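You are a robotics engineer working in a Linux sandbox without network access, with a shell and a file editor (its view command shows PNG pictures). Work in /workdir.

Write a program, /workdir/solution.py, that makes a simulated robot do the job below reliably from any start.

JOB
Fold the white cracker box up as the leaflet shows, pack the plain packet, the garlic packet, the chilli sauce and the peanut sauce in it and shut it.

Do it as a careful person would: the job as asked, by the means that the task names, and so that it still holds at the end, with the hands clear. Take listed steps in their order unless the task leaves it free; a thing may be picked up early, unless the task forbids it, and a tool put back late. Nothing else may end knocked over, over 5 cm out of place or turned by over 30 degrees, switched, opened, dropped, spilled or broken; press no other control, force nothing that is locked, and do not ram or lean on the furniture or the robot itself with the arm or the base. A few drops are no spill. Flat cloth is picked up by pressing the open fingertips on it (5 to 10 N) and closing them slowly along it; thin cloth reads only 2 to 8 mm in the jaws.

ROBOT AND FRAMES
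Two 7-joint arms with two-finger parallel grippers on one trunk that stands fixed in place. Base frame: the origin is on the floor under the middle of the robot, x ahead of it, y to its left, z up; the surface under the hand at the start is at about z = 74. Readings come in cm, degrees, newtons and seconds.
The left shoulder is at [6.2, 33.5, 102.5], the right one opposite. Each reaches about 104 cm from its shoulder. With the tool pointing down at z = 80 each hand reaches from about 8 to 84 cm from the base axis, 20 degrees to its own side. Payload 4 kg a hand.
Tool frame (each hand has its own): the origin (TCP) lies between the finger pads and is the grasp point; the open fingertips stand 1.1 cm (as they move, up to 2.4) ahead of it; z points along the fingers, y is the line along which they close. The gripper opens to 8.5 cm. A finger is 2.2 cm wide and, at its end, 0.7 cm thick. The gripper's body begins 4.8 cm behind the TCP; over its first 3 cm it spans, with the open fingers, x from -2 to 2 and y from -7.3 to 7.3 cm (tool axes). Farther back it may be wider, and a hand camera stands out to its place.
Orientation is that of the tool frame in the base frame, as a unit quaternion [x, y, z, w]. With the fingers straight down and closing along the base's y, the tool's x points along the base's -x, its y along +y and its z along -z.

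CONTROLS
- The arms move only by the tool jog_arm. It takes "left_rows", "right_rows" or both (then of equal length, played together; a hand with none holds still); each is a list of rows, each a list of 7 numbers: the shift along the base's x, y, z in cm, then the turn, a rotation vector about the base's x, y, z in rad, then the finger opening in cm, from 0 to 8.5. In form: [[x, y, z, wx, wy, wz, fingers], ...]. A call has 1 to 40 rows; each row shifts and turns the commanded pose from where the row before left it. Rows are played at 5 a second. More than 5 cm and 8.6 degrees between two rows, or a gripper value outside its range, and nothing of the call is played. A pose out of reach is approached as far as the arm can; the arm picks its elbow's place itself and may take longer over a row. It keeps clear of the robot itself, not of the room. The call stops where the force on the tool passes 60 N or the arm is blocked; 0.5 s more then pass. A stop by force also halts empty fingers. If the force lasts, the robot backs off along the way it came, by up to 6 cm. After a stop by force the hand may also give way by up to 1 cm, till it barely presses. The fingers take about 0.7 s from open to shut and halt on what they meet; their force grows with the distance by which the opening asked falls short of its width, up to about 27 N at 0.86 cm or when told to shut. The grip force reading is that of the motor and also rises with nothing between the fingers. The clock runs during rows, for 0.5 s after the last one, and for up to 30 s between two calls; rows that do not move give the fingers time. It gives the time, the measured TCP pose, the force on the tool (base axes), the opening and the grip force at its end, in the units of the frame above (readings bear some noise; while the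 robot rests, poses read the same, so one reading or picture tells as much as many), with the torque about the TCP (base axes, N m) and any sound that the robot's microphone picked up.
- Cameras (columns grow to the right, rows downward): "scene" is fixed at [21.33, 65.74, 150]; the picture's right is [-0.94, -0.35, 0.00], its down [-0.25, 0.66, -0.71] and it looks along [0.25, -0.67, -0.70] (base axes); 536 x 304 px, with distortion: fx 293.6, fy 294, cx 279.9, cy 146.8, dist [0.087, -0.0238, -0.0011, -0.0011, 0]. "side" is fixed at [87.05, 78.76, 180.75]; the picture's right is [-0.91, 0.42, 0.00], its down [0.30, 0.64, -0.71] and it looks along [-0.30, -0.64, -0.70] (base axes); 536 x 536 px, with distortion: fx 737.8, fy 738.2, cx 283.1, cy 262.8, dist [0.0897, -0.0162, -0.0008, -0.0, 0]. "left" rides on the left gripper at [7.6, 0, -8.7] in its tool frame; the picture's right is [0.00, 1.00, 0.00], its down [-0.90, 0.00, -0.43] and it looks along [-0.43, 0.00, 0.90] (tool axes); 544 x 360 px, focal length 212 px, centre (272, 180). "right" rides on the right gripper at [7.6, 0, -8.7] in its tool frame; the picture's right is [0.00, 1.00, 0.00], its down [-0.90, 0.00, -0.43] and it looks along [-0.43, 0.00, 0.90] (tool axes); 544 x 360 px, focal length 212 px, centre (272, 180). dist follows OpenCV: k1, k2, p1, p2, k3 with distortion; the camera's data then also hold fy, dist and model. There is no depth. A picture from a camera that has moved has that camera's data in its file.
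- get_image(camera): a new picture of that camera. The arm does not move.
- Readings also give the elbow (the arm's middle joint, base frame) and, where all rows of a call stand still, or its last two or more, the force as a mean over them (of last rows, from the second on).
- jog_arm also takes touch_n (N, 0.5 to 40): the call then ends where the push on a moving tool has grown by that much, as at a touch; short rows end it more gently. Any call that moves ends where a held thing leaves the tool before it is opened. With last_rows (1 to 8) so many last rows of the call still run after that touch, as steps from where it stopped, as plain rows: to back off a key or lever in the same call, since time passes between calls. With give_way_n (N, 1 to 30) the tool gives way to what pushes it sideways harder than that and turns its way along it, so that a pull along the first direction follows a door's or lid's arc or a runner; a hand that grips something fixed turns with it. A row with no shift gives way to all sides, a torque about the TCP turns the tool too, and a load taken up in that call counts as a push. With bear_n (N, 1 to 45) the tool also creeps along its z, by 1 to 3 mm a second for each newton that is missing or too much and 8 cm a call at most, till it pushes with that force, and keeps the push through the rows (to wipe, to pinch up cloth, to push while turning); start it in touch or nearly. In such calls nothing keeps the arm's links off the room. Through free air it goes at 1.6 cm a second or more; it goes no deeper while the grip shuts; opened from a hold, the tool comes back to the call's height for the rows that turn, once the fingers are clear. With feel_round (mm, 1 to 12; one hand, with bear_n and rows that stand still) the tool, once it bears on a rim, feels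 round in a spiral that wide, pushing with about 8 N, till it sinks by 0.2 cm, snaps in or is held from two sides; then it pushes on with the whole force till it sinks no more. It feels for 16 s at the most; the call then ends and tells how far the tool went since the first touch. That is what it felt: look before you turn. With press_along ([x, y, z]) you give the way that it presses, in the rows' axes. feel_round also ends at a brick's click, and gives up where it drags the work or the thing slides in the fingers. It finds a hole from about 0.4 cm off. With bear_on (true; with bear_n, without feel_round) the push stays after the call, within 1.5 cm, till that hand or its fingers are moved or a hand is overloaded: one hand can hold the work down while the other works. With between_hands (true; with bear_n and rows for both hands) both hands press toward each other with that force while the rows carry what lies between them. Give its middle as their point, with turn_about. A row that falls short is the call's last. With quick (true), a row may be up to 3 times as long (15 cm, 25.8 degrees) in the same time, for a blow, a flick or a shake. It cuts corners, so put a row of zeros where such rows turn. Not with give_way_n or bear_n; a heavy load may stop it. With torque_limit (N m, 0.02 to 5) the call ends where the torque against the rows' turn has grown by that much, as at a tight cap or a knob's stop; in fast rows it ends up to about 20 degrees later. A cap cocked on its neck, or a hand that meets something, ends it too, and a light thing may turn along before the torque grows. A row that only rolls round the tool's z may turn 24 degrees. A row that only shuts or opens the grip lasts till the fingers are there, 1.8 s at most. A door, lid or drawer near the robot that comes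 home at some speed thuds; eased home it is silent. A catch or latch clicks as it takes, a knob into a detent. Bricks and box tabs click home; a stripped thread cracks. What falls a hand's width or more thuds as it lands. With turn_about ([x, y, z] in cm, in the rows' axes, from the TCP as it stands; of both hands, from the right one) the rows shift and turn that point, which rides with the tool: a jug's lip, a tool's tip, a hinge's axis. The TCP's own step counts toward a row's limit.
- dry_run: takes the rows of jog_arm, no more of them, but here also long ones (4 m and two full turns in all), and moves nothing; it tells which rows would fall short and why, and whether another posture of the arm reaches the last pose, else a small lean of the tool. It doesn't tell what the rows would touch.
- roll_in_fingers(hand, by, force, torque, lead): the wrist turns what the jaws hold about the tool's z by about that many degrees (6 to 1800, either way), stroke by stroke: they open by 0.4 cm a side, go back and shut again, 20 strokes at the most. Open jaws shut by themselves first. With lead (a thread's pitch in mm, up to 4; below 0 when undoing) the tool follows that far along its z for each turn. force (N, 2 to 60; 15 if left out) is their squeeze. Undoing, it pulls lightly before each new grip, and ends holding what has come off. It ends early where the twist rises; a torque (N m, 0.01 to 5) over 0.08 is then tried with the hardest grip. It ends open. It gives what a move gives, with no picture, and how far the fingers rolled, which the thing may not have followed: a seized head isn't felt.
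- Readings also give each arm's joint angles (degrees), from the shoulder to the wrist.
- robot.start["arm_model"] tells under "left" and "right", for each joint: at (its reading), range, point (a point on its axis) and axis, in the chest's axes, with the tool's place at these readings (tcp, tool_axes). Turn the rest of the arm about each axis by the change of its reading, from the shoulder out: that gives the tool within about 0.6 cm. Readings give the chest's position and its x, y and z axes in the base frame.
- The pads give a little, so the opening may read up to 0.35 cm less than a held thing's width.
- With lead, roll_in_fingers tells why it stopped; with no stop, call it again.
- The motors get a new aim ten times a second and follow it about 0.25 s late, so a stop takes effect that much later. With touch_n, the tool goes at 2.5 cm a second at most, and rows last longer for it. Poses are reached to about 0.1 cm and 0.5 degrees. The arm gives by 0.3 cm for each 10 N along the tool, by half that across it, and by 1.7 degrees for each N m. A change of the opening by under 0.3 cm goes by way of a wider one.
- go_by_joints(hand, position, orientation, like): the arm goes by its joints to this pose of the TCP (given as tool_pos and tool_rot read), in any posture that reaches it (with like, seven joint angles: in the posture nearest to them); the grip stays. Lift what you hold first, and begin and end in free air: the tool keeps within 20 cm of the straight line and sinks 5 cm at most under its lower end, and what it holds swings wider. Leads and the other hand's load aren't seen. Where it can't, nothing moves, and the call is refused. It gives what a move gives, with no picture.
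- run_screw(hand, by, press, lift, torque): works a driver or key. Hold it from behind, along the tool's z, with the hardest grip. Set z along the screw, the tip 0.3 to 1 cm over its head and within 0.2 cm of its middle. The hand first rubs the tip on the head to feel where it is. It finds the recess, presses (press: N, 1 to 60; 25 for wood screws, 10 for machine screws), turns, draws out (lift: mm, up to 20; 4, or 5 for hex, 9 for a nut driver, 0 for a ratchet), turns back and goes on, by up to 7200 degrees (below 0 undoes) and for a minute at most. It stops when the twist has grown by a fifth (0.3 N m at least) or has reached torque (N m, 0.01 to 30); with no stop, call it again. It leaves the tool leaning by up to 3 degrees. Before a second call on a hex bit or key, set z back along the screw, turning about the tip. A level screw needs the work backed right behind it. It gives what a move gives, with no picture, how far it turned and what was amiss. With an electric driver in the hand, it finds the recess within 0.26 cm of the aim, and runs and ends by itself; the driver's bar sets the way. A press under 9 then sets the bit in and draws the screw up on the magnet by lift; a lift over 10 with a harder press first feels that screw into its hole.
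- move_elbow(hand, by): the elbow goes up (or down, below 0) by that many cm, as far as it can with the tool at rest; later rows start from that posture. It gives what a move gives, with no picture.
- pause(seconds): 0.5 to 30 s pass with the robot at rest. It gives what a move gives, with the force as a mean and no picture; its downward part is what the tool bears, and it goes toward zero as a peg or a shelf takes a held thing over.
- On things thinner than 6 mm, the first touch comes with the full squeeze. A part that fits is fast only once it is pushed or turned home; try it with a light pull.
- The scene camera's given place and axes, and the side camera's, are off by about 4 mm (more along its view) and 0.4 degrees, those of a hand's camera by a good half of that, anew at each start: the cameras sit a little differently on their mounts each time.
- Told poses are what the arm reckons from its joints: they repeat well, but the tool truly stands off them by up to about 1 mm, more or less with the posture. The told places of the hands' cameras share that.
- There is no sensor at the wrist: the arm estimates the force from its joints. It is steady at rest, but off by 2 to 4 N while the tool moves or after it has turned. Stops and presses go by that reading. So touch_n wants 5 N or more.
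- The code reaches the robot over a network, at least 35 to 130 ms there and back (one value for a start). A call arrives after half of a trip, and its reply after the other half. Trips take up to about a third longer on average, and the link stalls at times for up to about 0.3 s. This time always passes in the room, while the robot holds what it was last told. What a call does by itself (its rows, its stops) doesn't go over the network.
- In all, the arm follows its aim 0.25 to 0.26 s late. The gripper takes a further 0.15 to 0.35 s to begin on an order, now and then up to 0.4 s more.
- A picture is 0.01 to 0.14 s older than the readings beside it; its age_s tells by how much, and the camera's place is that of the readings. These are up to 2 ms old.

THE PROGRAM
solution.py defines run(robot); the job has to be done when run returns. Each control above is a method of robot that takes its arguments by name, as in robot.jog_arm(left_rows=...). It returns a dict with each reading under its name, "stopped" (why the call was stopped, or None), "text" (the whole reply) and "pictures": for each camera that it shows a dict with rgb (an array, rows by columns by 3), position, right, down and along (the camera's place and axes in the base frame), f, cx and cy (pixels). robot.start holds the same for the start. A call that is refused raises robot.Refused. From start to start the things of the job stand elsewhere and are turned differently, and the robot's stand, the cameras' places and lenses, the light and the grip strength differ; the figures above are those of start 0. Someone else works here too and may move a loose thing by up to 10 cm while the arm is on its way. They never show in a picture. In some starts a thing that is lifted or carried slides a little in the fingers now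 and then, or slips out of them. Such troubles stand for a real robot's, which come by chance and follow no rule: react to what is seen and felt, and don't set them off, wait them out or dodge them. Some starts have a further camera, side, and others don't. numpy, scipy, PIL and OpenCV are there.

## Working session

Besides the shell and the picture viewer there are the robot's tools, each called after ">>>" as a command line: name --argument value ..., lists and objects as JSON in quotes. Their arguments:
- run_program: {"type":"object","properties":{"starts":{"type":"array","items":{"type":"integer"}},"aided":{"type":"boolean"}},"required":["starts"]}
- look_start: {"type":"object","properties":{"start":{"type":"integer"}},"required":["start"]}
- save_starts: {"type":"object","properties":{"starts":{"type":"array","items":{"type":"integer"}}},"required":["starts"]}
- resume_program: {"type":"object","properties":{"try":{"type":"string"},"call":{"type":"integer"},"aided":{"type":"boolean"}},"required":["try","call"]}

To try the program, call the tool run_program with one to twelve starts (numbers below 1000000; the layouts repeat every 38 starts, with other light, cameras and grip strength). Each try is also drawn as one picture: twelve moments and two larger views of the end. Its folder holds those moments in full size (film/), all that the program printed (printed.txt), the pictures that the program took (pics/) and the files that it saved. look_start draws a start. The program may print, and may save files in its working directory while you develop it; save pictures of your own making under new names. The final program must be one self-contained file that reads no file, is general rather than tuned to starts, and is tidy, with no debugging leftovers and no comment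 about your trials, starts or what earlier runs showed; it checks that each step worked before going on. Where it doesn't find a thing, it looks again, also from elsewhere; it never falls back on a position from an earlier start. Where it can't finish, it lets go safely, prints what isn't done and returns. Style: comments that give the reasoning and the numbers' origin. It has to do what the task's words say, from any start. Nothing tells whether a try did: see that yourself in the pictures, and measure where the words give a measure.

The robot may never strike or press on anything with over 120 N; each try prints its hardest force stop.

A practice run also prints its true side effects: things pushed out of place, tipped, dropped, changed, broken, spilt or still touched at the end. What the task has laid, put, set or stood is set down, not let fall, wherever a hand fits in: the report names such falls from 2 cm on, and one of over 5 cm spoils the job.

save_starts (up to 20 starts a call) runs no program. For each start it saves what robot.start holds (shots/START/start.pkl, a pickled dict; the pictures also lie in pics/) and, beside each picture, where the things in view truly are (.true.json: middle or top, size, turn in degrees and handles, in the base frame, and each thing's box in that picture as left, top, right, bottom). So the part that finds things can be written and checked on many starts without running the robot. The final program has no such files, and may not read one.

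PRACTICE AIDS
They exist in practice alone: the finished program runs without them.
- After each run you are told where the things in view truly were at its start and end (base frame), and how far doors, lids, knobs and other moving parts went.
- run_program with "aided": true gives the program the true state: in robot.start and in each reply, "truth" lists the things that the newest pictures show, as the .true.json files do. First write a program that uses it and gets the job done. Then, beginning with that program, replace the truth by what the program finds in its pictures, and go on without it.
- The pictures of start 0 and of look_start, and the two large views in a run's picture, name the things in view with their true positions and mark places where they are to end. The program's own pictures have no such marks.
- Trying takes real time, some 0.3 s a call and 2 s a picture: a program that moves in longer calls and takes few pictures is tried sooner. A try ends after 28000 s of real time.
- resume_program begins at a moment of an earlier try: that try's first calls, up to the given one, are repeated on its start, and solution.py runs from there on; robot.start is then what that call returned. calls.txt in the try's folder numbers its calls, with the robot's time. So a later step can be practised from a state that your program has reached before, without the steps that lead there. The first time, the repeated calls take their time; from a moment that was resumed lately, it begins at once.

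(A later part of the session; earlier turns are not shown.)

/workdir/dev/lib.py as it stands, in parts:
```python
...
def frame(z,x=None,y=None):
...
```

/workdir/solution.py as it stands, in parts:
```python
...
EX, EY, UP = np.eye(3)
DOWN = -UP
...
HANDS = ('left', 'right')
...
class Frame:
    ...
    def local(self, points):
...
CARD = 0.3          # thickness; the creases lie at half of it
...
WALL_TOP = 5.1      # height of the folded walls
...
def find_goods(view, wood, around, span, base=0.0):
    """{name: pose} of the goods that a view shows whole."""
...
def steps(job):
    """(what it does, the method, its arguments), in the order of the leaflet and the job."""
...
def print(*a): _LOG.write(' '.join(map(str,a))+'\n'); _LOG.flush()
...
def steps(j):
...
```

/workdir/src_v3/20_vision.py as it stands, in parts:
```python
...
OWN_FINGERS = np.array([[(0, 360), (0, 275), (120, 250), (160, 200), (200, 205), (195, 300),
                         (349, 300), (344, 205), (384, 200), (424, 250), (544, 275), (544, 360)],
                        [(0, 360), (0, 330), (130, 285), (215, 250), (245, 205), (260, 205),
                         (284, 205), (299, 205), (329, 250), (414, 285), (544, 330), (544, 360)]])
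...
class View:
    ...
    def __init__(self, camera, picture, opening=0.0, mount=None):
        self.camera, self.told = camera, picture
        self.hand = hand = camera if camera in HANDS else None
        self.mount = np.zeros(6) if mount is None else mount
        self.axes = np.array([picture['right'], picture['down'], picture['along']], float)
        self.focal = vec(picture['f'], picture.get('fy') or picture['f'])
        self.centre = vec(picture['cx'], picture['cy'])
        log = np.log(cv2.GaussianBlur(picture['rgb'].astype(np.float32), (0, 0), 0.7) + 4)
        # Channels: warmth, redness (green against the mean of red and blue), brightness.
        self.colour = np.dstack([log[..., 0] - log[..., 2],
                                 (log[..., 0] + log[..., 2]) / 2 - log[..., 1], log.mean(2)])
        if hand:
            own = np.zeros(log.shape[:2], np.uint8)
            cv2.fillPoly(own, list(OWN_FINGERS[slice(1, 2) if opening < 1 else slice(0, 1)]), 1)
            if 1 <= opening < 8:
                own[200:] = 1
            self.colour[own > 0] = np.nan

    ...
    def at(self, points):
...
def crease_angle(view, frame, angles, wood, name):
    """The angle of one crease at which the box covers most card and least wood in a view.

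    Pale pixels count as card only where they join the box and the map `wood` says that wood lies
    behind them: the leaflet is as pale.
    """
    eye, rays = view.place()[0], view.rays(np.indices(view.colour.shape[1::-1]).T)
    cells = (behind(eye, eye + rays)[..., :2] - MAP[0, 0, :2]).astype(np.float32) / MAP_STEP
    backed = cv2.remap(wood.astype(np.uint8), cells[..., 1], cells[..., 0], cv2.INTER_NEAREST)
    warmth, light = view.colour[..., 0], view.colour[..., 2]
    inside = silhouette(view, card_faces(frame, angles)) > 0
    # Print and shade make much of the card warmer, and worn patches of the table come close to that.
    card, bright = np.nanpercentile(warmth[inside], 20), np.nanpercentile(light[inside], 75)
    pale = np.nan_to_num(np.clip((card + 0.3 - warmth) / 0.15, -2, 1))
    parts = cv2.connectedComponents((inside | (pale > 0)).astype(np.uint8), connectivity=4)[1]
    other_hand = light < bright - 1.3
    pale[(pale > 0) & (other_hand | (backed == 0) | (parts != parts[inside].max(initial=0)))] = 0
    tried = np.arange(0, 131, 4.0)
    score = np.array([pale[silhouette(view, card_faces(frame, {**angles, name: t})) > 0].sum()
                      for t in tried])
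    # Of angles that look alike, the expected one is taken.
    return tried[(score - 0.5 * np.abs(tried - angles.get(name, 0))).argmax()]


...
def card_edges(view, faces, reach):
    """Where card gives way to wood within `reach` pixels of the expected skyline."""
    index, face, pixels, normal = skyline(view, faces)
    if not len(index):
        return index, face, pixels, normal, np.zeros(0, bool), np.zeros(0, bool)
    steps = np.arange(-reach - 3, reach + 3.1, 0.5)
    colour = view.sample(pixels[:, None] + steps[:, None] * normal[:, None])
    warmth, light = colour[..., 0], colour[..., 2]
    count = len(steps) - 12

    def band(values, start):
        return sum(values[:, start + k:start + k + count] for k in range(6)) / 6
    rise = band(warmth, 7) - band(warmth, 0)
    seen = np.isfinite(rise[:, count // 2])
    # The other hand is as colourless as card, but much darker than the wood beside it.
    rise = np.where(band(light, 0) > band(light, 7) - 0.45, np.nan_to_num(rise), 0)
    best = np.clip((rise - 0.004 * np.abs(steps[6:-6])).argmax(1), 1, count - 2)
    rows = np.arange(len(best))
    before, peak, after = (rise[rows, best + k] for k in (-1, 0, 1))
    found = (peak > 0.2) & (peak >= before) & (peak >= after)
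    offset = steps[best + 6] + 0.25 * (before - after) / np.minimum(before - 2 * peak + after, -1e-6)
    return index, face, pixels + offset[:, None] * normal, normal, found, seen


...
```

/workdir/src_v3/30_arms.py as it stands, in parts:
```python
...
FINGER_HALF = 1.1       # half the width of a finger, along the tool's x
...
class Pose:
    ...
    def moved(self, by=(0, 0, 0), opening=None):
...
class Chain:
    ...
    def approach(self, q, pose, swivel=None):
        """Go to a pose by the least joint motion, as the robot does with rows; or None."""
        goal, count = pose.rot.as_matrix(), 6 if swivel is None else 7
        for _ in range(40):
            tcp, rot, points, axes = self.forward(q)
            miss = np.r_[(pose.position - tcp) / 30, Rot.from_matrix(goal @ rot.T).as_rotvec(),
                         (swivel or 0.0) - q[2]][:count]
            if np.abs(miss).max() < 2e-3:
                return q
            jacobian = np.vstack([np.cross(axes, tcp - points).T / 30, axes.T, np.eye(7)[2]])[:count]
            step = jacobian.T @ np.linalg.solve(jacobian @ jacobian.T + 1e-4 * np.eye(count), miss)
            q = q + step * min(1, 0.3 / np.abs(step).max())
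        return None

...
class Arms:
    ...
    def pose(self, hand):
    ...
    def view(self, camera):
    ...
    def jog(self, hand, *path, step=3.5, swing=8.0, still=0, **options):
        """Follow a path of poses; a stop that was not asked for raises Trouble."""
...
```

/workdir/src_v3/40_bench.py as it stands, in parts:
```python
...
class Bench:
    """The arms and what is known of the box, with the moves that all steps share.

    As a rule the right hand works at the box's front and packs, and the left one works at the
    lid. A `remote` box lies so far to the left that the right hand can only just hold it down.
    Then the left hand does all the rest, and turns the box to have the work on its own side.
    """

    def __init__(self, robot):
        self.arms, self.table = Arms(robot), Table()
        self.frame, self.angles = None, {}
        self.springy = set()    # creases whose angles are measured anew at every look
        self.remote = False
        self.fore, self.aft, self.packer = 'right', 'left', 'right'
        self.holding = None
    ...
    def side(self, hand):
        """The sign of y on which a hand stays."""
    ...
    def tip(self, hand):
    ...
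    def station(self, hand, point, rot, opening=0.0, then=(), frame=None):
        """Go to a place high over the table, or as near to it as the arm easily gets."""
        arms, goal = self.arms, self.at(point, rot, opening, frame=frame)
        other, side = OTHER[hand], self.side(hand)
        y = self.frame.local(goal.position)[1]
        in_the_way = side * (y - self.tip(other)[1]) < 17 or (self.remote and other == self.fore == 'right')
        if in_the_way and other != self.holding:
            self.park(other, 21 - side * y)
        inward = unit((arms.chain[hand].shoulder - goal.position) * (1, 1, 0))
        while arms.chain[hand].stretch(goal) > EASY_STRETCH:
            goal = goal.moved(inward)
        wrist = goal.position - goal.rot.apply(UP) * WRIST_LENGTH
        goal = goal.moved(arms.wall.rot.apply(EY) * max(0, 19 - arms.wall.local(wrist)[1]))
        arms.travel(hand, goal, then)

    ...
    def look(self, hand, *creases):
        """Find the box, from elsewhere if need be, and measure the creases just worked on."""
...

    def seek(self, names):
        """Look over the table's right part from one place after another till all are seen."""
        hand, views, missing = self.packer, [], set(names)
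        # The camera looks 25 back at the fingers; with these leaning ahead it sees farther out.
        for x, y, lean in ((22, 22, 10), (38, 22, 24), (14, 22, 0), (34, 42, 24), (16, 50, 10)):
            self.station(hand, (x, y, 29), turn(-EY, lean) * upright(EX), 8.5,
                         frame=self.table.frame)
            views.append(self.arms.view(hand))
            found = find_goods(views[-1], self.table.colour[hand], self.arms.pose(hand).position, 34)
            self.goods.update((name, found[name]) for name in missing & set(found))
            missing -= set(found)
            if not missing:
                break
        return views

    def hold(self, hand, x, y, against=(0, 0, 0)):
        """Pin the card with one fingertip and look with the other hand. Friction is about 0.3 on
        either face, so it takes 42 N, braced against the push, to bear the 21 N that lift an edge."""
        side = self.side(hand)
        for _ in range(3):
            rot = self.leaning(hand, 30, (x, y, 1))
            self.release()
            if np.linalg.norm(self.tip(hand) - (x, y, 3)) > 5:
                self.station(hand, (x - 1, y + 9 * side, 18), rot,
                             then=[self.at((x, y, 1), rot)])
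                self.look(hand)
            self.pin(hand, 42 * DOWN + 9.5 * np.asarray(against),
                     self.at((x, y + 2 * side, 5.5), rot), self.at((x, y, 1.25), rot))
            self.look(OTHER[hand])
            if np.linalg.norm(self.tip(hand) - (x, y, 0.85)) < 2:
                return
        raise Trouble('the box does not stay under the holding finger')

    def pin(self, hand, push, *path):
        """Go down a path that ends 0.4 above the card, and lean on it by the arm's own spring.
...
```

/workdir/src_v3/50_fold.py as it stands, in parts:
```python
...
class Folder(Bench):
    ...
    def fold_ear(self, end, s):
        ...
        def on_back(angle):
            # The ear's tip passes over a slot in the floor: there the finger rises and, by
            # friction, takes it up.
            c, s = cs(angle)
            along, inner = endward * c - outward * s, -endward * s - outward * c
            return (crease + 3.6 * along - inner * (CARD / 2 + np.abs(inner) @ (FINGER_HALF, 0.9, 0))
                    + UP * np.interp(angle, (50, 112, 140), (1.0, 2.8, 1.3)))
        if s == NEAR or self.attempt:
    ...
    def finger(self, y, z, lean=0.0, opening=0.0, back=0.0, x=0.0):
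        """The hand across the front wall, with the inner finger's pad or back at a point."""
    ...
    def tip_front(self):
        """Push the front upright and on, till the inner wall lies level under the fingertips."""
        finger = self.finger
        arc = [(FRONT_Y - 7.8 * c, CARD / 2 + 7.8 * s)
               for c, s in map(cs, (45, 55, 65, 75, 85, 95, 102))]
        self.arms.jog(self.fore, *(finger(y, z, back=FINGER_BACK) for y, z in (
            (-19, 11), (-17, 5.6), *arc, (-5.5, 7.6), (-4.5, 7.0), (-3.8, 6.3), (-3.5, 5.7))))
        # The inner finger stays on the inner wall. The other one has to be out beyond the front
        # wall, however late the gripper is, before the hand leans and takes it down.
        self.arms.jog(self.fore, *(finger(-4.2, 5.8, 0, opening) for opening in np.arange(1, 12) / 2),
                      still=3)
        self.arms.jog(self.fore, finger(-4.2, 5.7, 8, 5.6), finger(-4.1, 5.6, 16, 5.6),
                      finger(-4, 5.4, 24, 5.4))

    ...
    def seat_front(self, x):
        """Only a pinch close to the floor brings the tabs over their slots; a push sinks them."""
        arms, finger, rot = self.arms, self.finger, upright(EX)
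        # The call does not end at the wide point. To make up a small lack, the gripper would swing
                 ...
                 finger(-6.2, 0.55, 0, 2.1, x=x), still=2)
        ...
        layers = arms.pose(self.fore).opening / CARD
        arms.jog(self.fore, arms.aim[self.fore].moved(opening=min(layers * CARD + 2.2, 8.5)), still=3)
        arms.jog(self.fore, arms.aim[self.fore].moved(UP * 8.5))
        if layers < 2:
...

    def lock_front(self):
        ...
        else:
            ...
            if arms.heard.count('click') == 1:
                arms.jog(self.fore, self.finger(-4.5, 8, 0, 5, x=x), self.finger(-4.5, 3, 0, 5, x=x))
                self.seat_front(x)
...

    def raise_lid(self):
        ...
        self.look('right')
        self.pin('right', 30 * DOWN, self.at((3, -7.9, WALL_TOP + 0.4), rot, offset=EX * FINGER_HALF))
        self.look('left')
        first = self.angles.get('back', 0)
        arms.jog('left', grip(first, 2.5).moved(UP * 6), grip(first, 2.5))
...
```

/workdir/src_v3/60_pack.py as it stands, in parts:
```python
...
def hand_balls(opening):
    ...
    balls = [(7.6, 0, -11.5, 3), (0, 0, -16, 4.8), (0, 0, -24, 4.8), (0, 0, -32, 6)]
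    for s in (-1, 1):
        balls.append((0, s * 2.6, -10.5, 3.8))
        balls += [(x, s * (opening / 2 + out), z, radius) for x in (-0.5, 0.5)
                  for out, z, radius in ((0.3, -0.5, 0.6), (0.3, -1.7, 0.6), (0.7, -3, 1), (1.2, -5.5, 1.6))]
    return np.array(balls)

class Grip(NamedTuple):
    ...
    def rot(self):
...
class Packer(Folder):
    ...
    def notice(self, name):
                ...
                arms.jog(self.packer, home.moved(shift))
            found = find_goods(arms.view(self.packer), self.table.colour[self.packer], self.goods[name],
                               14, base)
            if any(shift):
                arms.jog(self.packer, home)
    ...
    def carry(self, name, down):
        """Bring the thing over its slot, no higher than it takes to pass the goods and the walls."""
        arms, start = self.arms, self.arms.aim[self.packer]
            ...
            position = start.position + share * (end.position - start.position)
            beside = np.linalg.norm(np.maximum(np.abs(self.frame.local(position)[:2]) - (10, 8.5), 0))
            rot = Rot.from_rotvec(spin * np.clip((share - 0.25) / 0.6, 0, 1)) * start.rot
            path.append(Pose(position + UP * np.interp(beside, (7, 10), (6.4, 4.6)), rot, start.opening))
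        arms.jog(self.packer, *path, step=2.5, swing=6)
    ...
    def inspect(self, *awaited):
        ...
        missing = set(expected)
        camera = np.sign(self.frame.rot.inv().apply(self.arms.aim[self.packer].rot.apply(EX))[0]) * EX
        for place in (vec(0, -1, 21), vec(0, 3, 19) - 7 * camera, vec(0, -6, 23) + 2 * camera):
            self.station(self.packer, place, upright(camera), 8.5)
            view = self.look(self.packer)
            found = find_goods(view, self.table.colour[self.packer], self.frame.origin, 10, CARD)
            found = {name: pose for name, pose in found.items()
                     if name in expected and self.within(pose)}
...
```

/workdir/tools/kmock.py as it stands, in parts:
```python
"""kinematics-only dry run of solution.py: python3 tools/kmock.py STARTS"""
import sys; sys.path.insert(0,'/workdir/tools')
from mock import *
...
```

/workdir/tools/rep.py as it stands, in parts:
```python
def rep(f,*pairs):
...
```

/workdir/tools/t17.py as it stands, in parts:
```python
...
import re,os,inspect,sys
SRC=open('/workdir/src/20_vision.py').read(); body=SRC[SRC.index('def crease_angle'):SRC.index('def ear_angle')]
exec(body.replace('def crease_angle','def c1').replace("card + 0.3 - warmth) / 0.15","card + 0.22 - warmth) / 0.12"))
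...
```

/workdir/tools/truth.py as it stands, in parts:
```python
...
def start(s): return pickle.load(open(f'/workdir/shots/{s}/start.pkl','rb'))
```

```bash
cd /workdir; export OMP_NUM_THREADS=1 OPENBLAS_NUM_THREADS=1
cat > /tmp/e.py <<'E'
import sys; sys.path.insert(0,'/workdir/tools')
from rep import rep
rep('src/20_vision.py',
"    # Print and shade make much of the card warmer, and worn patches of the table come close to that.",
"    # Print and shade make much of the card warmer, nearly as warm as worn patches of the table.",
"    offset = steps[best + 6] + 0.25 * (before - after) / np.minimum(before - 2 * peak + after, -1e-6)",
"    bend = np.minimum(before - 2 * peak + after, -1e-6)\n    offset = steps[best + 6] + 0.25 * (before - after) / bend",
"""        self.hand = hand = camera if camera in HANDS else None""","""        self.hand = camera if camera in HANDS else None""",
"        if hand:\n            own =","        if self.hand:\n            own =",
"cv2.fillPoly(own, list(OWN_FINGERS[slice(1, 2) if opening < 1 else slice(0, 1)]), 1)","cv2.fillPoly(own, [OWN_FINGERS[int(opening < 1)]], 1)")
rep('src/30_arms.py',
"""            jacobian = np.vstack([np.cross(axes, tcp - points).T / 30, axes.T, np.eye(7)[2]])[:count]
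""","""            jacobian = np.vstack([np.cross(axes, tcp - points).T / 30, axes.T, np.eye(7)[2]])
            jacobian = jacobian[:count]
""")
rep('src/40_bench.py',
"""        in_the_way = side * (y - self.tip(other)[1]) < 17 or (self.remote and other == self.fore == 'right')
        if in_the_way and other != self.holding:""","""        crowded = side * (y - self.tip(other)[1]) < 17
        stretched_across = self.remote and other == self.fore == 'right'
        if (crowded or stretched_across) and other != self.holding:""",
"""            found = find_goods(views[-1], self.table.colour[hand], self.arms.pose(hand).position, 34)
""","""            found = self.goods_in(views[-1], self.arms.pose(hand).position, 34)
""",
"""    def seek(self, names):""","""    def goods_in(self, view, around, span, base=0.0):
        return find_goods(view, self.table.colour[view.hand], around, span, base)

    def seek(self, names):""",
'''        """Pin the card with one fingertip and look with the other hand. Friction is about 0.3 on
        either face, so it takes 42 N, braced against the push, to bear the 21 N that lift an edge."""
''','''        """Pin the card with one fingertip and look with the other hand.

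        Friction is about 0.3 on either face, so it takes 42 N, braced against the push, to bear
        the 21 N that lift an edge.
        """
''',
'''    lid. A `remote` box lies so far to the left that the right hand can only just hold it down.
    Then the left hand does all the rest, and turns the box to have the work on its own side.
''','''    lid. A `remote` box lies so far to the left that the right hand reaches only its nearest end.
    Then the left hand does most of the work, and turns the box to have it on its own side.
''')
rep('src/50_fold.py',
"""            return (crease + 3.6 * along - inner * (CARD / 2 + np.abs(inner) @ (FINGER_HALF, 0.9, 0))
                    + UP * np.interp(angle, (50, 112, 140), (1.0, 2.8, 1.3)))""",
"""            clear = CARD / 2 + np.abs(inner) @ (FINGER_HALF, 0.9, 0)
            height = np.interp(angle, (50, 112, 140), (1.0, 2.8, 1.3))
            return crease + 3.6 * along - clear * inner + height * UP""",
"""        self.arms.jog(self.fore, *(finger(-4.2, 5.8, 0, opening) for opening in np.arange(1, 12) / 2),
                      still=3)""","""        self.arms.jog(self.fore, *(finger(-4.2, 5.8, 0, gap / 2) for gap in range(1, 12)), still=3)""",
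"""        arms.jog(self.fore, arms.aim[self.fore].moved(opening=min(layers * CARD + 2.2, 8.5)), still=3)
""","""        loose = min(layers * CARD + 2.2, 8.5)
        arms.jog(self.fore, arms.aim[self.fore].moved(opening=loose), still=3)
""",
"arms.jog(self.fore, self.finger(-4.5, 8, 0, 5, x=x), self.finger(-4.5, 3, 0, 5, x=x))","arms.jog(self.fore, *(self.finger(-4.5, z, 0, 5, x=x) for z in (8, 3)))",
"""        self.pin('right', 30 * DOWN, self.at((3, -7.9, WALL_TOP + 0.4), rot, offset=EX * FINGER_HALF))
""","""        self.pin('right', 30 * DOWN,
                 self.at((3, -7.9, WALL_TOP + 0.4), rot, offset=EX * FINGER_HALF))
""")
rep('src/60_pack.py',
"""    for s in (-1, 1):
        balls.append((0, s * 2.6, -10.5, 3.8))
        balls += [(x, s * (opening / 2 + out), z, radius) for x in (-0.5, 0.5)
                  for out, z, radius in ((0.3, -0.5, 0.6), (0.3, -1.7, 0.6), (0.7, -3, 1), (1.2, -5.5, 1.6))]
""","""    finger = (0.3, -0.5, 0.6), (0.3, -1.7, 0.6), (0.7, -3, 1), (1.2, -5.5, 1.6)
    for s in (-1, 1):
        balls.append((0, s * 2.6, -10.5, 3.8))
        balls += [(x, s * (opening / 2 + out), z, radius)
                  for x in (-0.5, 0.5) for out, z, radius in finger]
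""",
"""            found = find_goods(arms.view(self.packer), self.table.colour[self.packer], self.goods[name],
                               14, base)
""","""            found = self.goods_in(arms.view(self.packer), self.goods[name], 14, base)
""",
'''"""Bring the thing over its slot, no higher than it takes to pass the goods and the walls."""''','''"""Bring the thing over its slot, no higher than it takes to pass goods and walls."""''',
"""            beside = np.linalg.norm(np.maximum(np.abs(self.frame.local(position)[:2]) - (10, 8.5), 0))
""","""            outside = np.maximum(np.abs(self.frame.local(position)[:2]) - (10, 8.5), 0)
            lift = np.interp(np.linalg.norm(outside), (7, 10), (6.4, 4.6))
""",
"path.append(Pose(position + UP * np.interp(beside, (7, 10), (6.4, 4.6)), rot, start.opening))","path.append(Pose(position + UP * lift, rot, start.opening))",
"""        camera = np.sign(self.frame.rot.inv().apply(self.arms.aim[self.packer].rot.apply(EX))[0]) * EX
""","""        rot = self.frame.rot.inv() * self.arms.aim[self.packer].rot
        camera = np.sign(rot.apply(EX)[0]) * EX
""",
"""            view = self.look(self.packer)
            found = find_goods(view, self.table.colour[self.packer], self.frame.origin, 10, CARD)
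""","""            view = self.look(self.packer)
            found = self.goods_in(view, self.frame.origin, 10, CARD)
""")
E
python3 /tmp/e.py; awk 'length>100{print FILENAME":"FNR": "length}' src/*.py; ./build all.py; python3 tools/kmock.py 1 2; ./build; python3 -m pyflakes solution.py 2>&1 | head; ./build all.py
python3 - <<'E'
used=list(range(38))+[39,70,99,140,181,380,420,459,498,537,578,619,659,699,738,779,819]
print(sorted(u%38 for u in used[38:]))
E
ls runs | grep "^07[0-7]" | tr '\n' ' '
```

```text
1 t676 c299 apart2.7@60 wall5.1@325 lim4@330l[-28,28,-32,141,-25,-16,-139] miss0@357 end-49.5@0 | 53,47,48 -> 45,37,-39 ; 45,37,-39 -> 45,39,136 ; 45,39,136 -> 58,48,136 ; 58,48,136 -> 46,34,-12 ['Could not roll the front wall over and lock it: the fingers missed the inner wall.']
2 t598 c277 apart2.1@50 wall7.7@137 lim13@12r[78,32,92,97,-32,85,-162] miss0@332 end-49.5@0 | 59,6,-6 -> 51,3,0 ; 51,3,0 -> 51,-4,0 ['Could not roll the front wall over and lock it: the fingers missed the inner wall.']
python3.13: No module named pyflakes
[0, 1, 2, 3, 4, 5, 8, 11, 13, 15, 16, 19, 21, 23, 26, 29, 32]
070_start32 071_start32 072_start32 073_start39 073_start99 074_start99 075_start99 076_start99 077_start380 077_start420 077_start459 077_start498 077_start537 077_start578 077_start619 077_start659 077_start699 077_start738 077_start779 077_start819 
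```

>>> run_program --starts '[842,881,921,960,1000,1040,1081,1120,1160,1200,1240,1279]' --aided true

```text
start 842: the program ran to its end; ended at 781 s after 383 calls; force stops 0; side effects: none; picture: runs/088_start842/film.png
truly, at the start (base frame, cm): white cracker box middle [47.1, -2.7, 74.1], turned 21.0 degrees; plain packet middle [64.5, -30.2, 75.7], turned 1.0 degrees; white cracker box inside top [47.0, -2.5, 74.3], turned 21.0 degrees; garlic packet middle [49.6, -32.1, 75.7], turned 92.0 degrees; chilli sauce middle [60.5, -38.4, 75.7], turned 25.0 degrees; peanut sauce middle [42.9, -42.7, 75.7], turned -42.0 degrees; white cracker box left back ear middle [32.1, 2.8, 74.1], turned to 0.0 degrees (shut 90.0, open 0.0); white cracker box left side middle [35.8, -7.0, 74.1], turned to 0.0 degrees (shut 90.0, open 0.0); white cracker box back wall middle [43.3, 7.2, 74.1], turned to -0.0 degrees (shut 90.0, open 0.0); white cracker box left lid wing middle [29.2, 12.9, 74.1], turned to 0.0 degrees (shut 90.0, open 0.0); white cracker box left front ear middle [39.7, -17.0, 74.1], turned to -0.0 degrees (shut 90.0, open 0.0); white cracker box lid middle [39.6, 16.6, 74.1], turned to -0.0 degrees (shut 90.0, open 0.0); white cracker box front wall middle [50.9, -12.5, 74.1], turned to -0.0 degrees (shut 90.0, open 0.0); white cracker box wall top middle [51.9, -15.1, 74.1], turned to -0.0 degrees (shut 90.0, open 0.0); white cracker box right back ear middle [54.5, 11.5, 74.1], turned to 0.0 degrees (shut 90.0, open 0.0); white cracker box right side middle [58.4, 1.7, 74.1], turned to 0.0 degrees (shut 90.0, open 0.0)
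truly, at the end (base frame, cm): white cracker box middle [49.2, -7.7, 74.1], turned 4.0 degrees; plain packet middle [46.4, -3.6, 76.0], turned 4.0 degrees; white cracker box inside top [49.2, -7.5, 74.3], turned 4.0 degrees; garlic packet middle [46.5, -10.4, 76.0], turned 4.0 degrees; chilli sauce middle [54.0, -3.5, 76.0], turned 33.0 degrees; peanut sauce middle [54.2, -9.8, 76.0], turned -83.0 degrees; white cracker box left lid wing middle [40.2, -7.8, 77.0], turned to 97.4 degrees (shut 90.0, open 0.0); white cracker box left side middle [39.6, -8.3, 76.6], turned to 90.3 degrees (shut 90.0, open 0.0); white cracker box left front ear middle [43.0, -15.9, 76.5], turned to 89.6 degrees (shut 90.0, open 0.0); white cracker box wall top middle [49.7, -15.5, 78.9], turned to 94.5 degrees (shut 90.0, open 0.0); white cracker box lid middle [49.2, -7.0, 78.9], turned to 93.2 degrees (shut 90.0, open 0.0); white cracker box lid flap middle [49.6, -14.7, 76.8], turned to 86.5 degrees (shut 90.0, open 0.0); white cracker box left back ear middle [41.8, -0.3, 76.5], turned to 89.4 degrees (shut 90.0, open 0.0); white cracker box inner wall middle [49.7, -15.1, 76.5], turned to 84.6 degrees (shut 90.0, open 0.0); white cracker box front wall middle [49.7, -15.9, 76.6], turned to 89.4 degrees (shut 90.0, open 0.0); white cracker box back wall middle [48.7, 0.6, 76.6], turned to 87.5 degrees (shut 90.0, open 0.0)
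truly, parts that move: white cracker box left back ear turns from 90 (shut) to 0 (open) degrees: 0 at the start, -78.8 to 152 on the way, 89.4 at the end; white cracker box left side turns from 90 (shut) to 0 (open) degrees: 0 at the start, 0 to 161.2 on the way, 90.3 at the end; white cracker box back wall turns from 90 (shut) to 0 (open) degrees: -0 at the start, -0.2 to 90.5 on the way, 87.5 at the end; white cracker box left lid wing turns from 90 (shut) to 0 (open) degrees: 0 at the start, 0 to 172 on the way, 97.4 at the end; white cracker box left front ear turns from 90 (shut) to 0 (open) degrees: -0 at the start, -78.9 to 143.7 on the way, 89.6 at the end; white cracker box lid turns from 90 (shut) to 0 (open) degrees: -0 at the start, -1.5 to 93.2 on the way, 93.2 at the end; white cracker box front wall turns from 90 (shut) to 0 (open) degrees: -0 at the start, -0 to 90.8 on the way, 89.4 at the end; white cracker box wall top turns from 90 (shut) to 0 (open) degrees: -0 at the start, -0 to 97.5 on the way, 94.5 at the end

start 881: the program ran to its end; ended at 772 s after 363 calls; force stops 0; side effects: none; picture: runs/088_start881/film.png
truly, at the start (base frame, cm): white cracker box middle [45.6, -4.6, 74.1], turned 0.0 degrees; plain packet middle [35.3, -30.5, 75.7], turned -83.0 degrees; white cracker box inside top [45.6, -4.4, 74.3], turned 0.0 degrees; garlic packet middle [67.6, -37.6, 75.7], turned 12.0 degrees; chilli sauce middle [47.7, -29.3, 75.7], turned 129.0 degrees; peanut sauce middle [51.8, -37.8, 75.7], turned -55.0 degrees; white cracker box left front ear middle [33.7, -15.4, 74.1], turned to -0.0 degrees (shut 90.0, open 0.0); white cracker box inner wall middle [45.8, -20.6, 74.1], turned to 0.0 degrees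 (shut 90.0, open 0.0); white cracker box left back ear middle [33.5, 5.8, 74.1], turned to 0.0 degrees (shut 90.0, open 0.0); white cracker box left side middle [33.6, -4.7, 74.1], turned to 0.0 degrees (shut 90.0, open 0.0); white cracker box back wall middle [45.6, 6.0, 74.1], turned to -0.0 degrees (shut 90.0, open 0.0); white cracker box wall top middle [45.8, -17.9, 74.1], turned to -0.0 degrees (shut 90.0, open 0.0); white cracker box front wall middle [45.7, -15.2, 74.1], turned to -0.0 degrees (shut 90.0, open 0.0); white cracker box left lid wing middle [34.4, 16.3, 74.1], turned to 0.0 degrees (shut 90.0, open 0.0); white cracker box lid middle [45.5, 16.0, 74.1], turned to 0.0 degrees (shut 90.0, open 0.0); white cracker box right back ear middle [57.6, 6.0, 74.1], turned to 0.0 degrees (shut 90.0, open 0.0)
truly, at the end (base frame, cm): white cracker box middle [49.2, -4.8, 74.1], turned -1.0 degrees; plain packet middle [47.0, -0.2, 76.0], turned -1.0 degrees; white cracker box inside top [49.2, -4.6, 74.3], turned -1.0 degrees; garlic packet middle [46.5, -7.1, 76.0], turned -1.0 degrees; chilli sauce middle [54.3, -0.8, 76.0], turned 132.0 degrees; peanut sauce middle [54.0, -7.6, 76.0], turned -100.0 degrees; white cracker box left lid wing middle [40.3, -4.3, 77.1], turned to 97.0 degrees (shut 90.0, open 0.0); white cracker box left side middle [39.6, -4.7, 76.6], turned to 90.1 degrees (shut 90.0, open 0.0); white cracker box left front ear middle [42.4, -12.6, 76.5], turned to 89.6 degrees (shut 90.0, open 0.0); white cracker box wall top middle [49.1, -12.7, 78.9], turned to 94.1 degrees (shut 90.0, open 0.0); white cracker box lid middle [49.2, -4.1, 78.9], turned to 92.7 degrees (shut 90.0, open 0.0); white cracker box lid flap middle [49.1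, -11.8, 76.9], turned to 86.9 degrees (shut 90.0, open 0.0); white cracker box left back ear middle [42.4, 3.1, 76.5], turned to 89.4 degrees (shut 90.0, open 0.0); white cracker box inner wall middle [49.1, -12.3, 76.5], turned to 85.1 degrees (shut 90.0, open 0.0); white cracker box front wall middle [49.1, -13.0, 76.6], turned to 89.4 degrees (shut 90.0, open 0.0); white cracker box back wall middle [49.3, 3.5, 76.6], turned to 87.4 degrees (shut 90.0, open 0.0)
truly, parts that move: white cracker box left front ear turns from 90 (shut) to 0 (open) degrees: -0 at the start, -78.9 to 145.9 on the way, 89.6 at the end; white cracker box inner wall turns from 90 (shut) to 0 (open) degrees: 0 at the start, 0 to 109.1 on the way, 85.1 at the end; white cracker box left back ear turns from 90 (shut) to 0 (open) degrees: 0 at the start, -78.9 to 151.6 on the way, 89.4 at the end; white cracker box left side turns from 90 (shut) to 0 (open) degrees: 0 at the start, 0 to 161.1 on the way, 90.1 at the end; white cracker box back wall turns from 90 (shut) to 0 (open) degrees: -0 at the start, -0.2 to 90.5 on the way, 87.4 at the end; white cracker box wall top turns from 90 (shut) to 0 (open) degrees: -0 at the start, -0 to 98.3 on the way, 94.1 at the end; white cracker box front wall turns from 90 (shut) to 0 (open) degrees: -0 at the start, -0 to 90.7 on the way, 89.4 at the end; white cracker box left lid wing turns from 90 (shut) to 0 (open) degrees: 0 at the start, 0 to 172 on the way, 97 at the end

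start 921: the program ran to its end; ended at 836 s after 426 calls; force stops 0; side effects: none; picture: runs/088_start921/film.png
truly, at the start (base frame, cm): white cracker box middle [47.7, -4.5, 74.1], turned -5.0 degrees; plain packet middle [44.3, -34.2, 75.7], turned 94.0 degrees; white cracker box inside top [47.7, -4.3, 74.3], turned -5.0 degrees; garlic packet middle [60.1, -45.1, 75.7], turned 98.0 degrees; chilli sauce middle [55.9, -33.4, 75.7], turned -143.0 degrees; peanut sauce middle [69.4, -22.8, 75.7], turned -67.0 degrees; white cracker box right side middle [59.7, -5.5, 74.1], turned to 0.0 degrees (shut 90.0, open 0.0); white cracker box right back ear middle [60.6, 5.0, 74.1], turned to 0.0 degrees (shut 90.0, open 0.0); white cracker box back wall middle [48.6, 6.1, 74.1], turned to -0.0 degrees (shut 90.0, open 0.0); white cracker box right front ear middle [58.8, -16.2, 74.1], turned to -0.0 degrees (shut 90.0, open 0.0); white cracker box front wall middle [46.8, -15.0, 74.1], turned to -0.0 degrees (shut 90.0, open 0.0); white cracker box right lid wing middle [60.5, 15.4, 74.1], turned to 0.0 degrees (shut 90.0, open 0.0); white cracker box lid middle [49.5, 16.1, 74.1], turned to 0.0 degrees (shut 90.0, open 0.0); white cracker box left side middle [35.7, -3.4, 74.1], turned to 0.0 degrees (shut 90.0, open 0.0); white cracker box wall top middle [46.5, -17.7, 74.1], turned to -0.0 degrees (shut 90.0, open 0.0); white cracker box left back ear middle [36.6, 7.1, 74.1], turned to 0.0 degrees (shut 90.0, open 0.0)
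truly, at the end (base frame, cm): white cracker box middle [46.3, -10.3, 74.1], turned -1.0 degrees; plain packet middle [43.7, -6.2, 76.0], turned 178.0 degrees; white cracker box inside top [46.3, -10.1, 74.3], turned -1.0 degrees; garlic packet middle [43.7, -13.0, 76.0], turned 179.0 degrees; chilli sauce middle [51.5, -6.7, 76.0], turned -144.0 degrees; peanut sauce middle [51.6, -13.3, 76.0], turned -67.0 degrees; white cracker box left lid wing middle [37.4, -9.7, 77.2], turned to 97.9 degrees (shut 90.0, open 0.0); white cracker box left side middle [36.7, -10.1, 76.6], turned to 90.4 degrees (shut 90.0, open 0.0); white cracker box left front ear middle [39.5, -18.0, 76.5], turned to 89.6 degrees (shut 90.0, open 0.0); white cracker box wall top middle [46.2, -18.1, 78.9], turned to 94.9 degrees (shut 90.0, open 0.0); white cracker box lid middle [46.3, -9.5, 79.0], turned to 92.1 degrees (shut 90.0, open 0.0); white cracker box lid flap middle [46.2, -17.3, 77.1], turned to 87.5 degrees (shut 90.0, open 0.0); white cracker box inner wall middle [46.2, -17.7, 76.5], turned to 84.2 degrees (shut 90.0, open 0.0); white cracker box left back ear middle [39.5, -2.3, 76.5], turned to 89.4 degrees (shut 90.0, open 0.0); white cracker box front wall middle [46.2, -18.4, 76.6], turned to 89.5 degrees (shut 90.0, open 0.0); white cracker box back wall middle [46.5, -2.0, 76.6], turned to 87.4 degrees (shut 90.0, open 0.0)
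truly, parts that move: white cracker box right side turns from 90 (shut) to 0 (open) degrees: 0 at the start, 0 to 161.2 on the way, 90.5 at the end; white cracker box right back ear turns from 90 (shut) to 0 (open) degrees: 0 at the start, -78.9 to 155.2 on the way, 89.2 at the end; white cracker box back wall turns from 90 (shut) to 0 (open) degrees: -0 at the start, -0.2 to 90.5 on the way, 87.4 at the end; white cracker box right front ear turns from 90 (shut) to 0 (open) degrees: -0 at the start, -78.9 to 142.2 on the way, 89.6 at the end; white cracker box front wall turns from 90 (shut) to 0 (open) degrees: -0 at the start, -0 to 91.3 on the way, 89.5 at the end; white cracker box right lid wing turns from 90 (shut) to 0 (open) degrees: 0 at the start, 0 to 172 on the way, 100.6 at the end; white cracker box lid turns from 90 (shut) to 0 (open) degrees: 0 at the start, -1.5 to 92.1 on the way, 92.1 at the end; white cracker box left side turns from 90 (shut) to 0 (open) degrees: 0 at the start, 0 to 161.4 on the way, 90.4 at the end

start 960: the program ran to its end; ended at 823 s after 374 calls; force stops 0; side effects: none; picture: runs/088_start960/film.png
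truly, at the start (base frame, cm): white cracker box middle [53.8, -13.9, 74.1], turned -11.0 degrees; plain packet middle [43.6, -42.8, 75.7], turned -178.0 degrees; white cracker box inside top [53.9, -13.7, 74.3], turned -11.0 degrees; garlic packet middle [59.1, -40.3, 75.7], turned 104.0 degrees; chilli sauce middle [77.0, -31.5, 75.7], turned -126.0 degrees; peanut sauce middle [68.8, -44.1, 75.7], turned 78.0 degrees; white cracker box left back ear middle [44.1, -1.2, 74.1], turned to 0.0 degrees (shut 90.0, open 0.0); white cracker box left front ear middle [39.9, -22.0, 74.1], turned to -0.0 degrees (shut 90.0, open 0.0); white cracker box left side middle [42.0, -11.5, 74.1], turned to 0.0 degrees (shut 90.0, open 0.0); white cracker box left lid wing middle [47.1, 8.8, 74.1], turned to 0.0 degrees (shut 90.0, open 0.0); white cracker box inner wall middle [50.7, -29.6, 74.1], turned to 0.0 degrees (shut 90.0, open 0.0); white cracker box back wall middle [55.9, -3.5, 74.1], turned to -0.0 degrees (shut 90.0, open 0.0); white cracker box wall top middle [51.2, -26.9, 74.1], turned to -0.0 degrees (shut 90.0, open 0.0); white cracker box lid middle [57.9, 6.4, 74.1], turned to 0.0 degrees (shut 90.0, open 0.0); white cracker box front wall middle [51.8, -24.2, 74.1], turned to -0.0 degrees (shut 90.0, open 0.0); white cracker box lid flap middle [59.8, 15.8, 74.1], turned to 0.0 degrees (shut 90.0, open 0.0)
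truly, at the end (base frame, cm): white cracker box middle [48.2, -12.6, 74.1], turned 3.0 degrees; plain packet middle [45.2, -8.5, 76.0], turned -177.0 degrees; white cracker box inside top [48.2, -12.4, 74.3], turned 3.0 degrees; garlic packet middle [45.4, -15.5, 76.0], turned -177.0 degrees; chilli sauce middle [53.2, -8.6, 76.0], turned -123.0 degrees; peanut sauce middle [53.5, -14.9, 76.0], turned 83.0 degrees; white cracker box left lid wing middle [39.3, -12.6, 77.2], turned to 98.9 degrees (shut 90.0, open 0.0); white cracker box left side middle [38.5, -13.0, 76.6], turned to 89.7 degrees (shut 90.0, open 0.0); white cracker box left front ear middle [41.8, -20.7, 76.6], turned to 89.6 degrees (shut 90.0, open 0.0); white cracker box wall top middle [48.6, -20.4, 78.9], turned to 92.3 degrees (shut 90.0, open 0.0); white cracker box lid middle [48.2, -11.8, 79.0], turned to 92.3 degrees (shut 90.0, open 0.0); white cracker box lid flap middle [48.5, -19.6, 77.1], turned to 87.3 degrees (shut 90.0, open 0.0); white cracker box left back ear middle [40.8, -5.1, 76.6], turned to 89.4 degrees (shut 90.0, open 0.0); white cracker box inner wall middle [48.6, -20.0, 76.6], turned to 86.8 degrees (shut 90.0, open 0.0); white cracker box front wall middle [48.6, -20.7, 76.6], turned to 89.4 degrees (shut 90.0, open 0.0); white cracker box back wall middle [47.8, -4.3, 76.6], turned to 87.4 degrees (shut 90.0, open 0.0)
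truly, parts that move: white cracker box left back ear turns from 90 (shut) to 0 (open) degrees: 0 at the start, -78.9 to 157.9 on the way, 89.4 at the end; white cracker box left front ear turns from 90 (shut) to 0 (open) degrees: -0 at the start, -78.8 to 143.6 on the way, 89.6 at the end; white cracker box left side turns from 90 (shut) to 0 (open) degrees: 0 at the start, 0 to 161.2 on the way, 89.7 at the end; white cracker box left lid wing turns from 90 (shut) to 0 (open) degrees: 0 at the start, 0 to 172 on the way, 98.9 at the end; white cracker box inner wall turns from 90 (shut) to 0 (open) degrees: 0 at the start, 0 to 108.7 on the way, 86.8 at the end; white cracker box back wall turns from 90 (shut) to 0 (open) degrees: -0 at the start, -0.2 to 90.5 on the way, 87.4 at the end; white cracker box wall top turns from 90 (shut) to 0 (open) degrees: -0 at the start, -0 to 98.2 on the way, 92.3 at the end; white cracker box lid turns from 90 (shut) to 0 (open) degrees: 0 at the start, -3.4 to 92.3 on the way, 92.3 at the end

start 1000: the program ran to its end; ended at 784 s after 371 calls; force stops 0; side effects: none; picture: runs/088_start1000/film.png
truly, at the start (base frame, cm): white cracker box middle [58.5, -13.3, 74.1], turned -28.0 degrees; plain packet middle [74.4, -34.4, 75.7], turned 90.0 degrees; white cracker box inside top [58.6, -13.1, 74.3], turned -28.0 degrees; garlic packet middle [68.0, -46.0, 75.7], turned 140.0 degrees; chilli sauce middle [56.4, -43.5, 75.7], turned -22.0 degrees; peanut sauce middle [45.2, -39.9, 75.7], turned -159.0 degrees; white cracker box left side middle [47.9, -7.6, 74.1], turned to 0.0 degrees (shut 90.0, open 0.0); white cracker box left front ear middle [42.8, -17.1, 74.1], turned to -0.0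 degrees (shut 90.0, open 0.0); white cracker box left back ear middle [52.8, 1.7, 74.1], turned to 0.0 degrees (shut 90.0, open 0.0); white cracker box front wall middle [53.6, -22.6, 74.1], turned to -0.0 degrees (shut 90.0, open 0.0); white cracker box left lid wing middle [58.5, 10.4, 74.1], turned to 0.0 degrees (shut 90.0, open 0.0); white cracker box back wall middle [63.5, -3.9, 74.1], turned to -0.0 degrees (shut 90.0, open 0.0); white cracker box wall top middle [52.3, -25.0, 74.1], turned to -0.0 degrees (shut 90.0, open 0.0); white cracker box inner wall middle [51.0, -27.4, 74.1], turned to 0.0 degrees (shut 90.0, open 0.0); slotted post middle [48.5, 29.2, 82.0], turned -90.0 degrees; white cracker box lid middle [68.2, 5.0, 74.1], turned to 0.0 degrees (shut 90.0, open 0.0)
truly, at the end (base frame, cm): white cracker box middle [50.4, -18.2, 74.1], turned 5.0 degrees; plain packet middle [47.8, -14.3, 76.0], turned 5.0 degrees; white cracker box inside top [50.4, -18.0, 74.3], turned 5.0 degrees; garlic packet middle [47.8, -21.4, 76.0], turned -175.0 degrees; chilli sauce middle [55.2, -14.2, 76.0], turned -5.0 degrees; peanut sauce middle [55.8, -20.7, 76.0], turned -153.0 degrees; white cracker box left lid wing middle [41.5, -18.6, 77.1], turned to 99.6 degrees (shut 90.0, open 0.0); white cracker box left side middle [40.8, -19.0, 76.6], turned to 90.0 degrees (shut 90.0, open 0.0); white cracker box left front ear middle [44.4, -26.6, 76.6], turned to 89.6 degrees (shut 90.0, open 0.0); white cracker box wall top middle [51.1, -26.0, 78.9], turned to 92.3 degrees (shut 90.0, open 0.0); white cracker box lid middle [50.3, -17.5, 78.9], turned to 92.7 degrees (shut 90.0, open 0.0); white cracker box lid flap middle [51.0, -25.2, 76.9], turned to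 86.9 degrees (shut 90.0, open 0.0); white cracker box left back ear middle [42.8, -11.0, 76.5], turned to 89.6 degrees (shut 90.0, open 0.0); white cracker box inner wall middle [51.1, -25.6, 76.6], turned to 86.9 degrees (shut 90.0, open 0.0); white cracker box front wall middle [51.1, -26.3, 76.6], turned to 89.4 degrees (shut 90.0, open 0.0); white cracker box back wall middle [49.7, -10.0, 76.6], turned to 87.4 degrees (shut 90.0, open 0.0)
truly, parts that move: white cracker box left side turns from 90 (shut) to 0 (open) degrees: 0 at the start, 0 to 161.2 on the way, 90 at the end; white cracker box left front ear turns from 90 (shut) to 0 (open) degrees: -0 at the start, -78.8 to 141.7 on the way, 89.6 at the end; white cracker box left back ear turns from 90 (shut) to 0 (open) degrees: 0 at the start, -78.9 to 159.5 on the way, 89.6 at the end; white cracker box front wall turns from 90 (shut) to 0 (open) degrees: -0 at the start, -0 to 91.1 on the way, 89.4 at the end; white cracker box left lid wing turns from 90 (shut) to 0 (open) degrees: 0 at the start, -0.4 to 172 on the way, 99.6 at the end; white cracker box back wall turns from 90 (shut) to 0 (open) degrees: -0 at the start, -0.3 to 90.5 on the way, 87.4 at the end; white cracker box wall top turns from 90 (shut) to 0 (open) degrees: -0 at the start, -0 to 98.3 on the way, 92.3 at the end; white cracker box inner wall turns from 90 (shut) to 0 (open) degrees: 0 at the start, 0 to 109.4 on the way, 86.9 at the end

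start 1040: the program ran to its end; ended at 793 s after 369 calls; force stops 0; side effects: none; picture: runs/088_start1040/film.png
truly, at the start (base frame, cm): white cracker box middle [60.2, -4.0, 74.1], turned 3.0 degrees; plain packet middle [46.8, -38.1, 75.7], turned 112.0 degrees; white cracker box inside top [60.2, -3.9, 74.3], turned 3.0 degrees; garlic packet middle [55.4, -34.5, 75.7], turned -89.0 degrees; chilli sauce middle [67.9, -39.6, 75.7], turned -67.0 degrees; peanut sauce middle [76.6, -26.4, 75.7], turned 10.0 degrees; white cracker box back wall middle [59.5, 6.5, 74.1], turned to -0.0 degrees (shut 90.0, open 0.0); white cracker box left back ear middle [47.5, 5.7, 74.1], turned to 0.0 degrees (shut 90.0, open 0.0); white cracker box lid middle [58.9, 16.6, 74.1], turned to 0.0 degrees (shut 90.0, open 0.0); white cracker box left lid wing middle [47.9, 16.2, 74.1], turned to 0.0 degrees (shut 90.0, open 0.0); white cracker box left side middle [48.1, -4.8, 74.1], turned to 0.0 degrees (shut 90.0, open 0.0); white cracker box right back ear middle [71.6, 7.2, 74.1], turned to 0.0 degrees (shut 90.0, open 0.0); white cracker box lid flap middle [58.3, 26.1, 74.1], turned to 0.0 degrees (shut 90.0, open 0.0); white cracker box right lid wing middle [69.9, 17.5, 74.1], turned to 0.0 degrees (shut 90.0, open 0.0); white cracker box inner wall middle [61.1, -20.0, 74.1], turned to 0.0 degrees (shut 90.0, open 0.0); white cracker box right side middle [72.2, -3.3, 74.1], turned to 0.0 degrees (shut 90.0, open 0.0)
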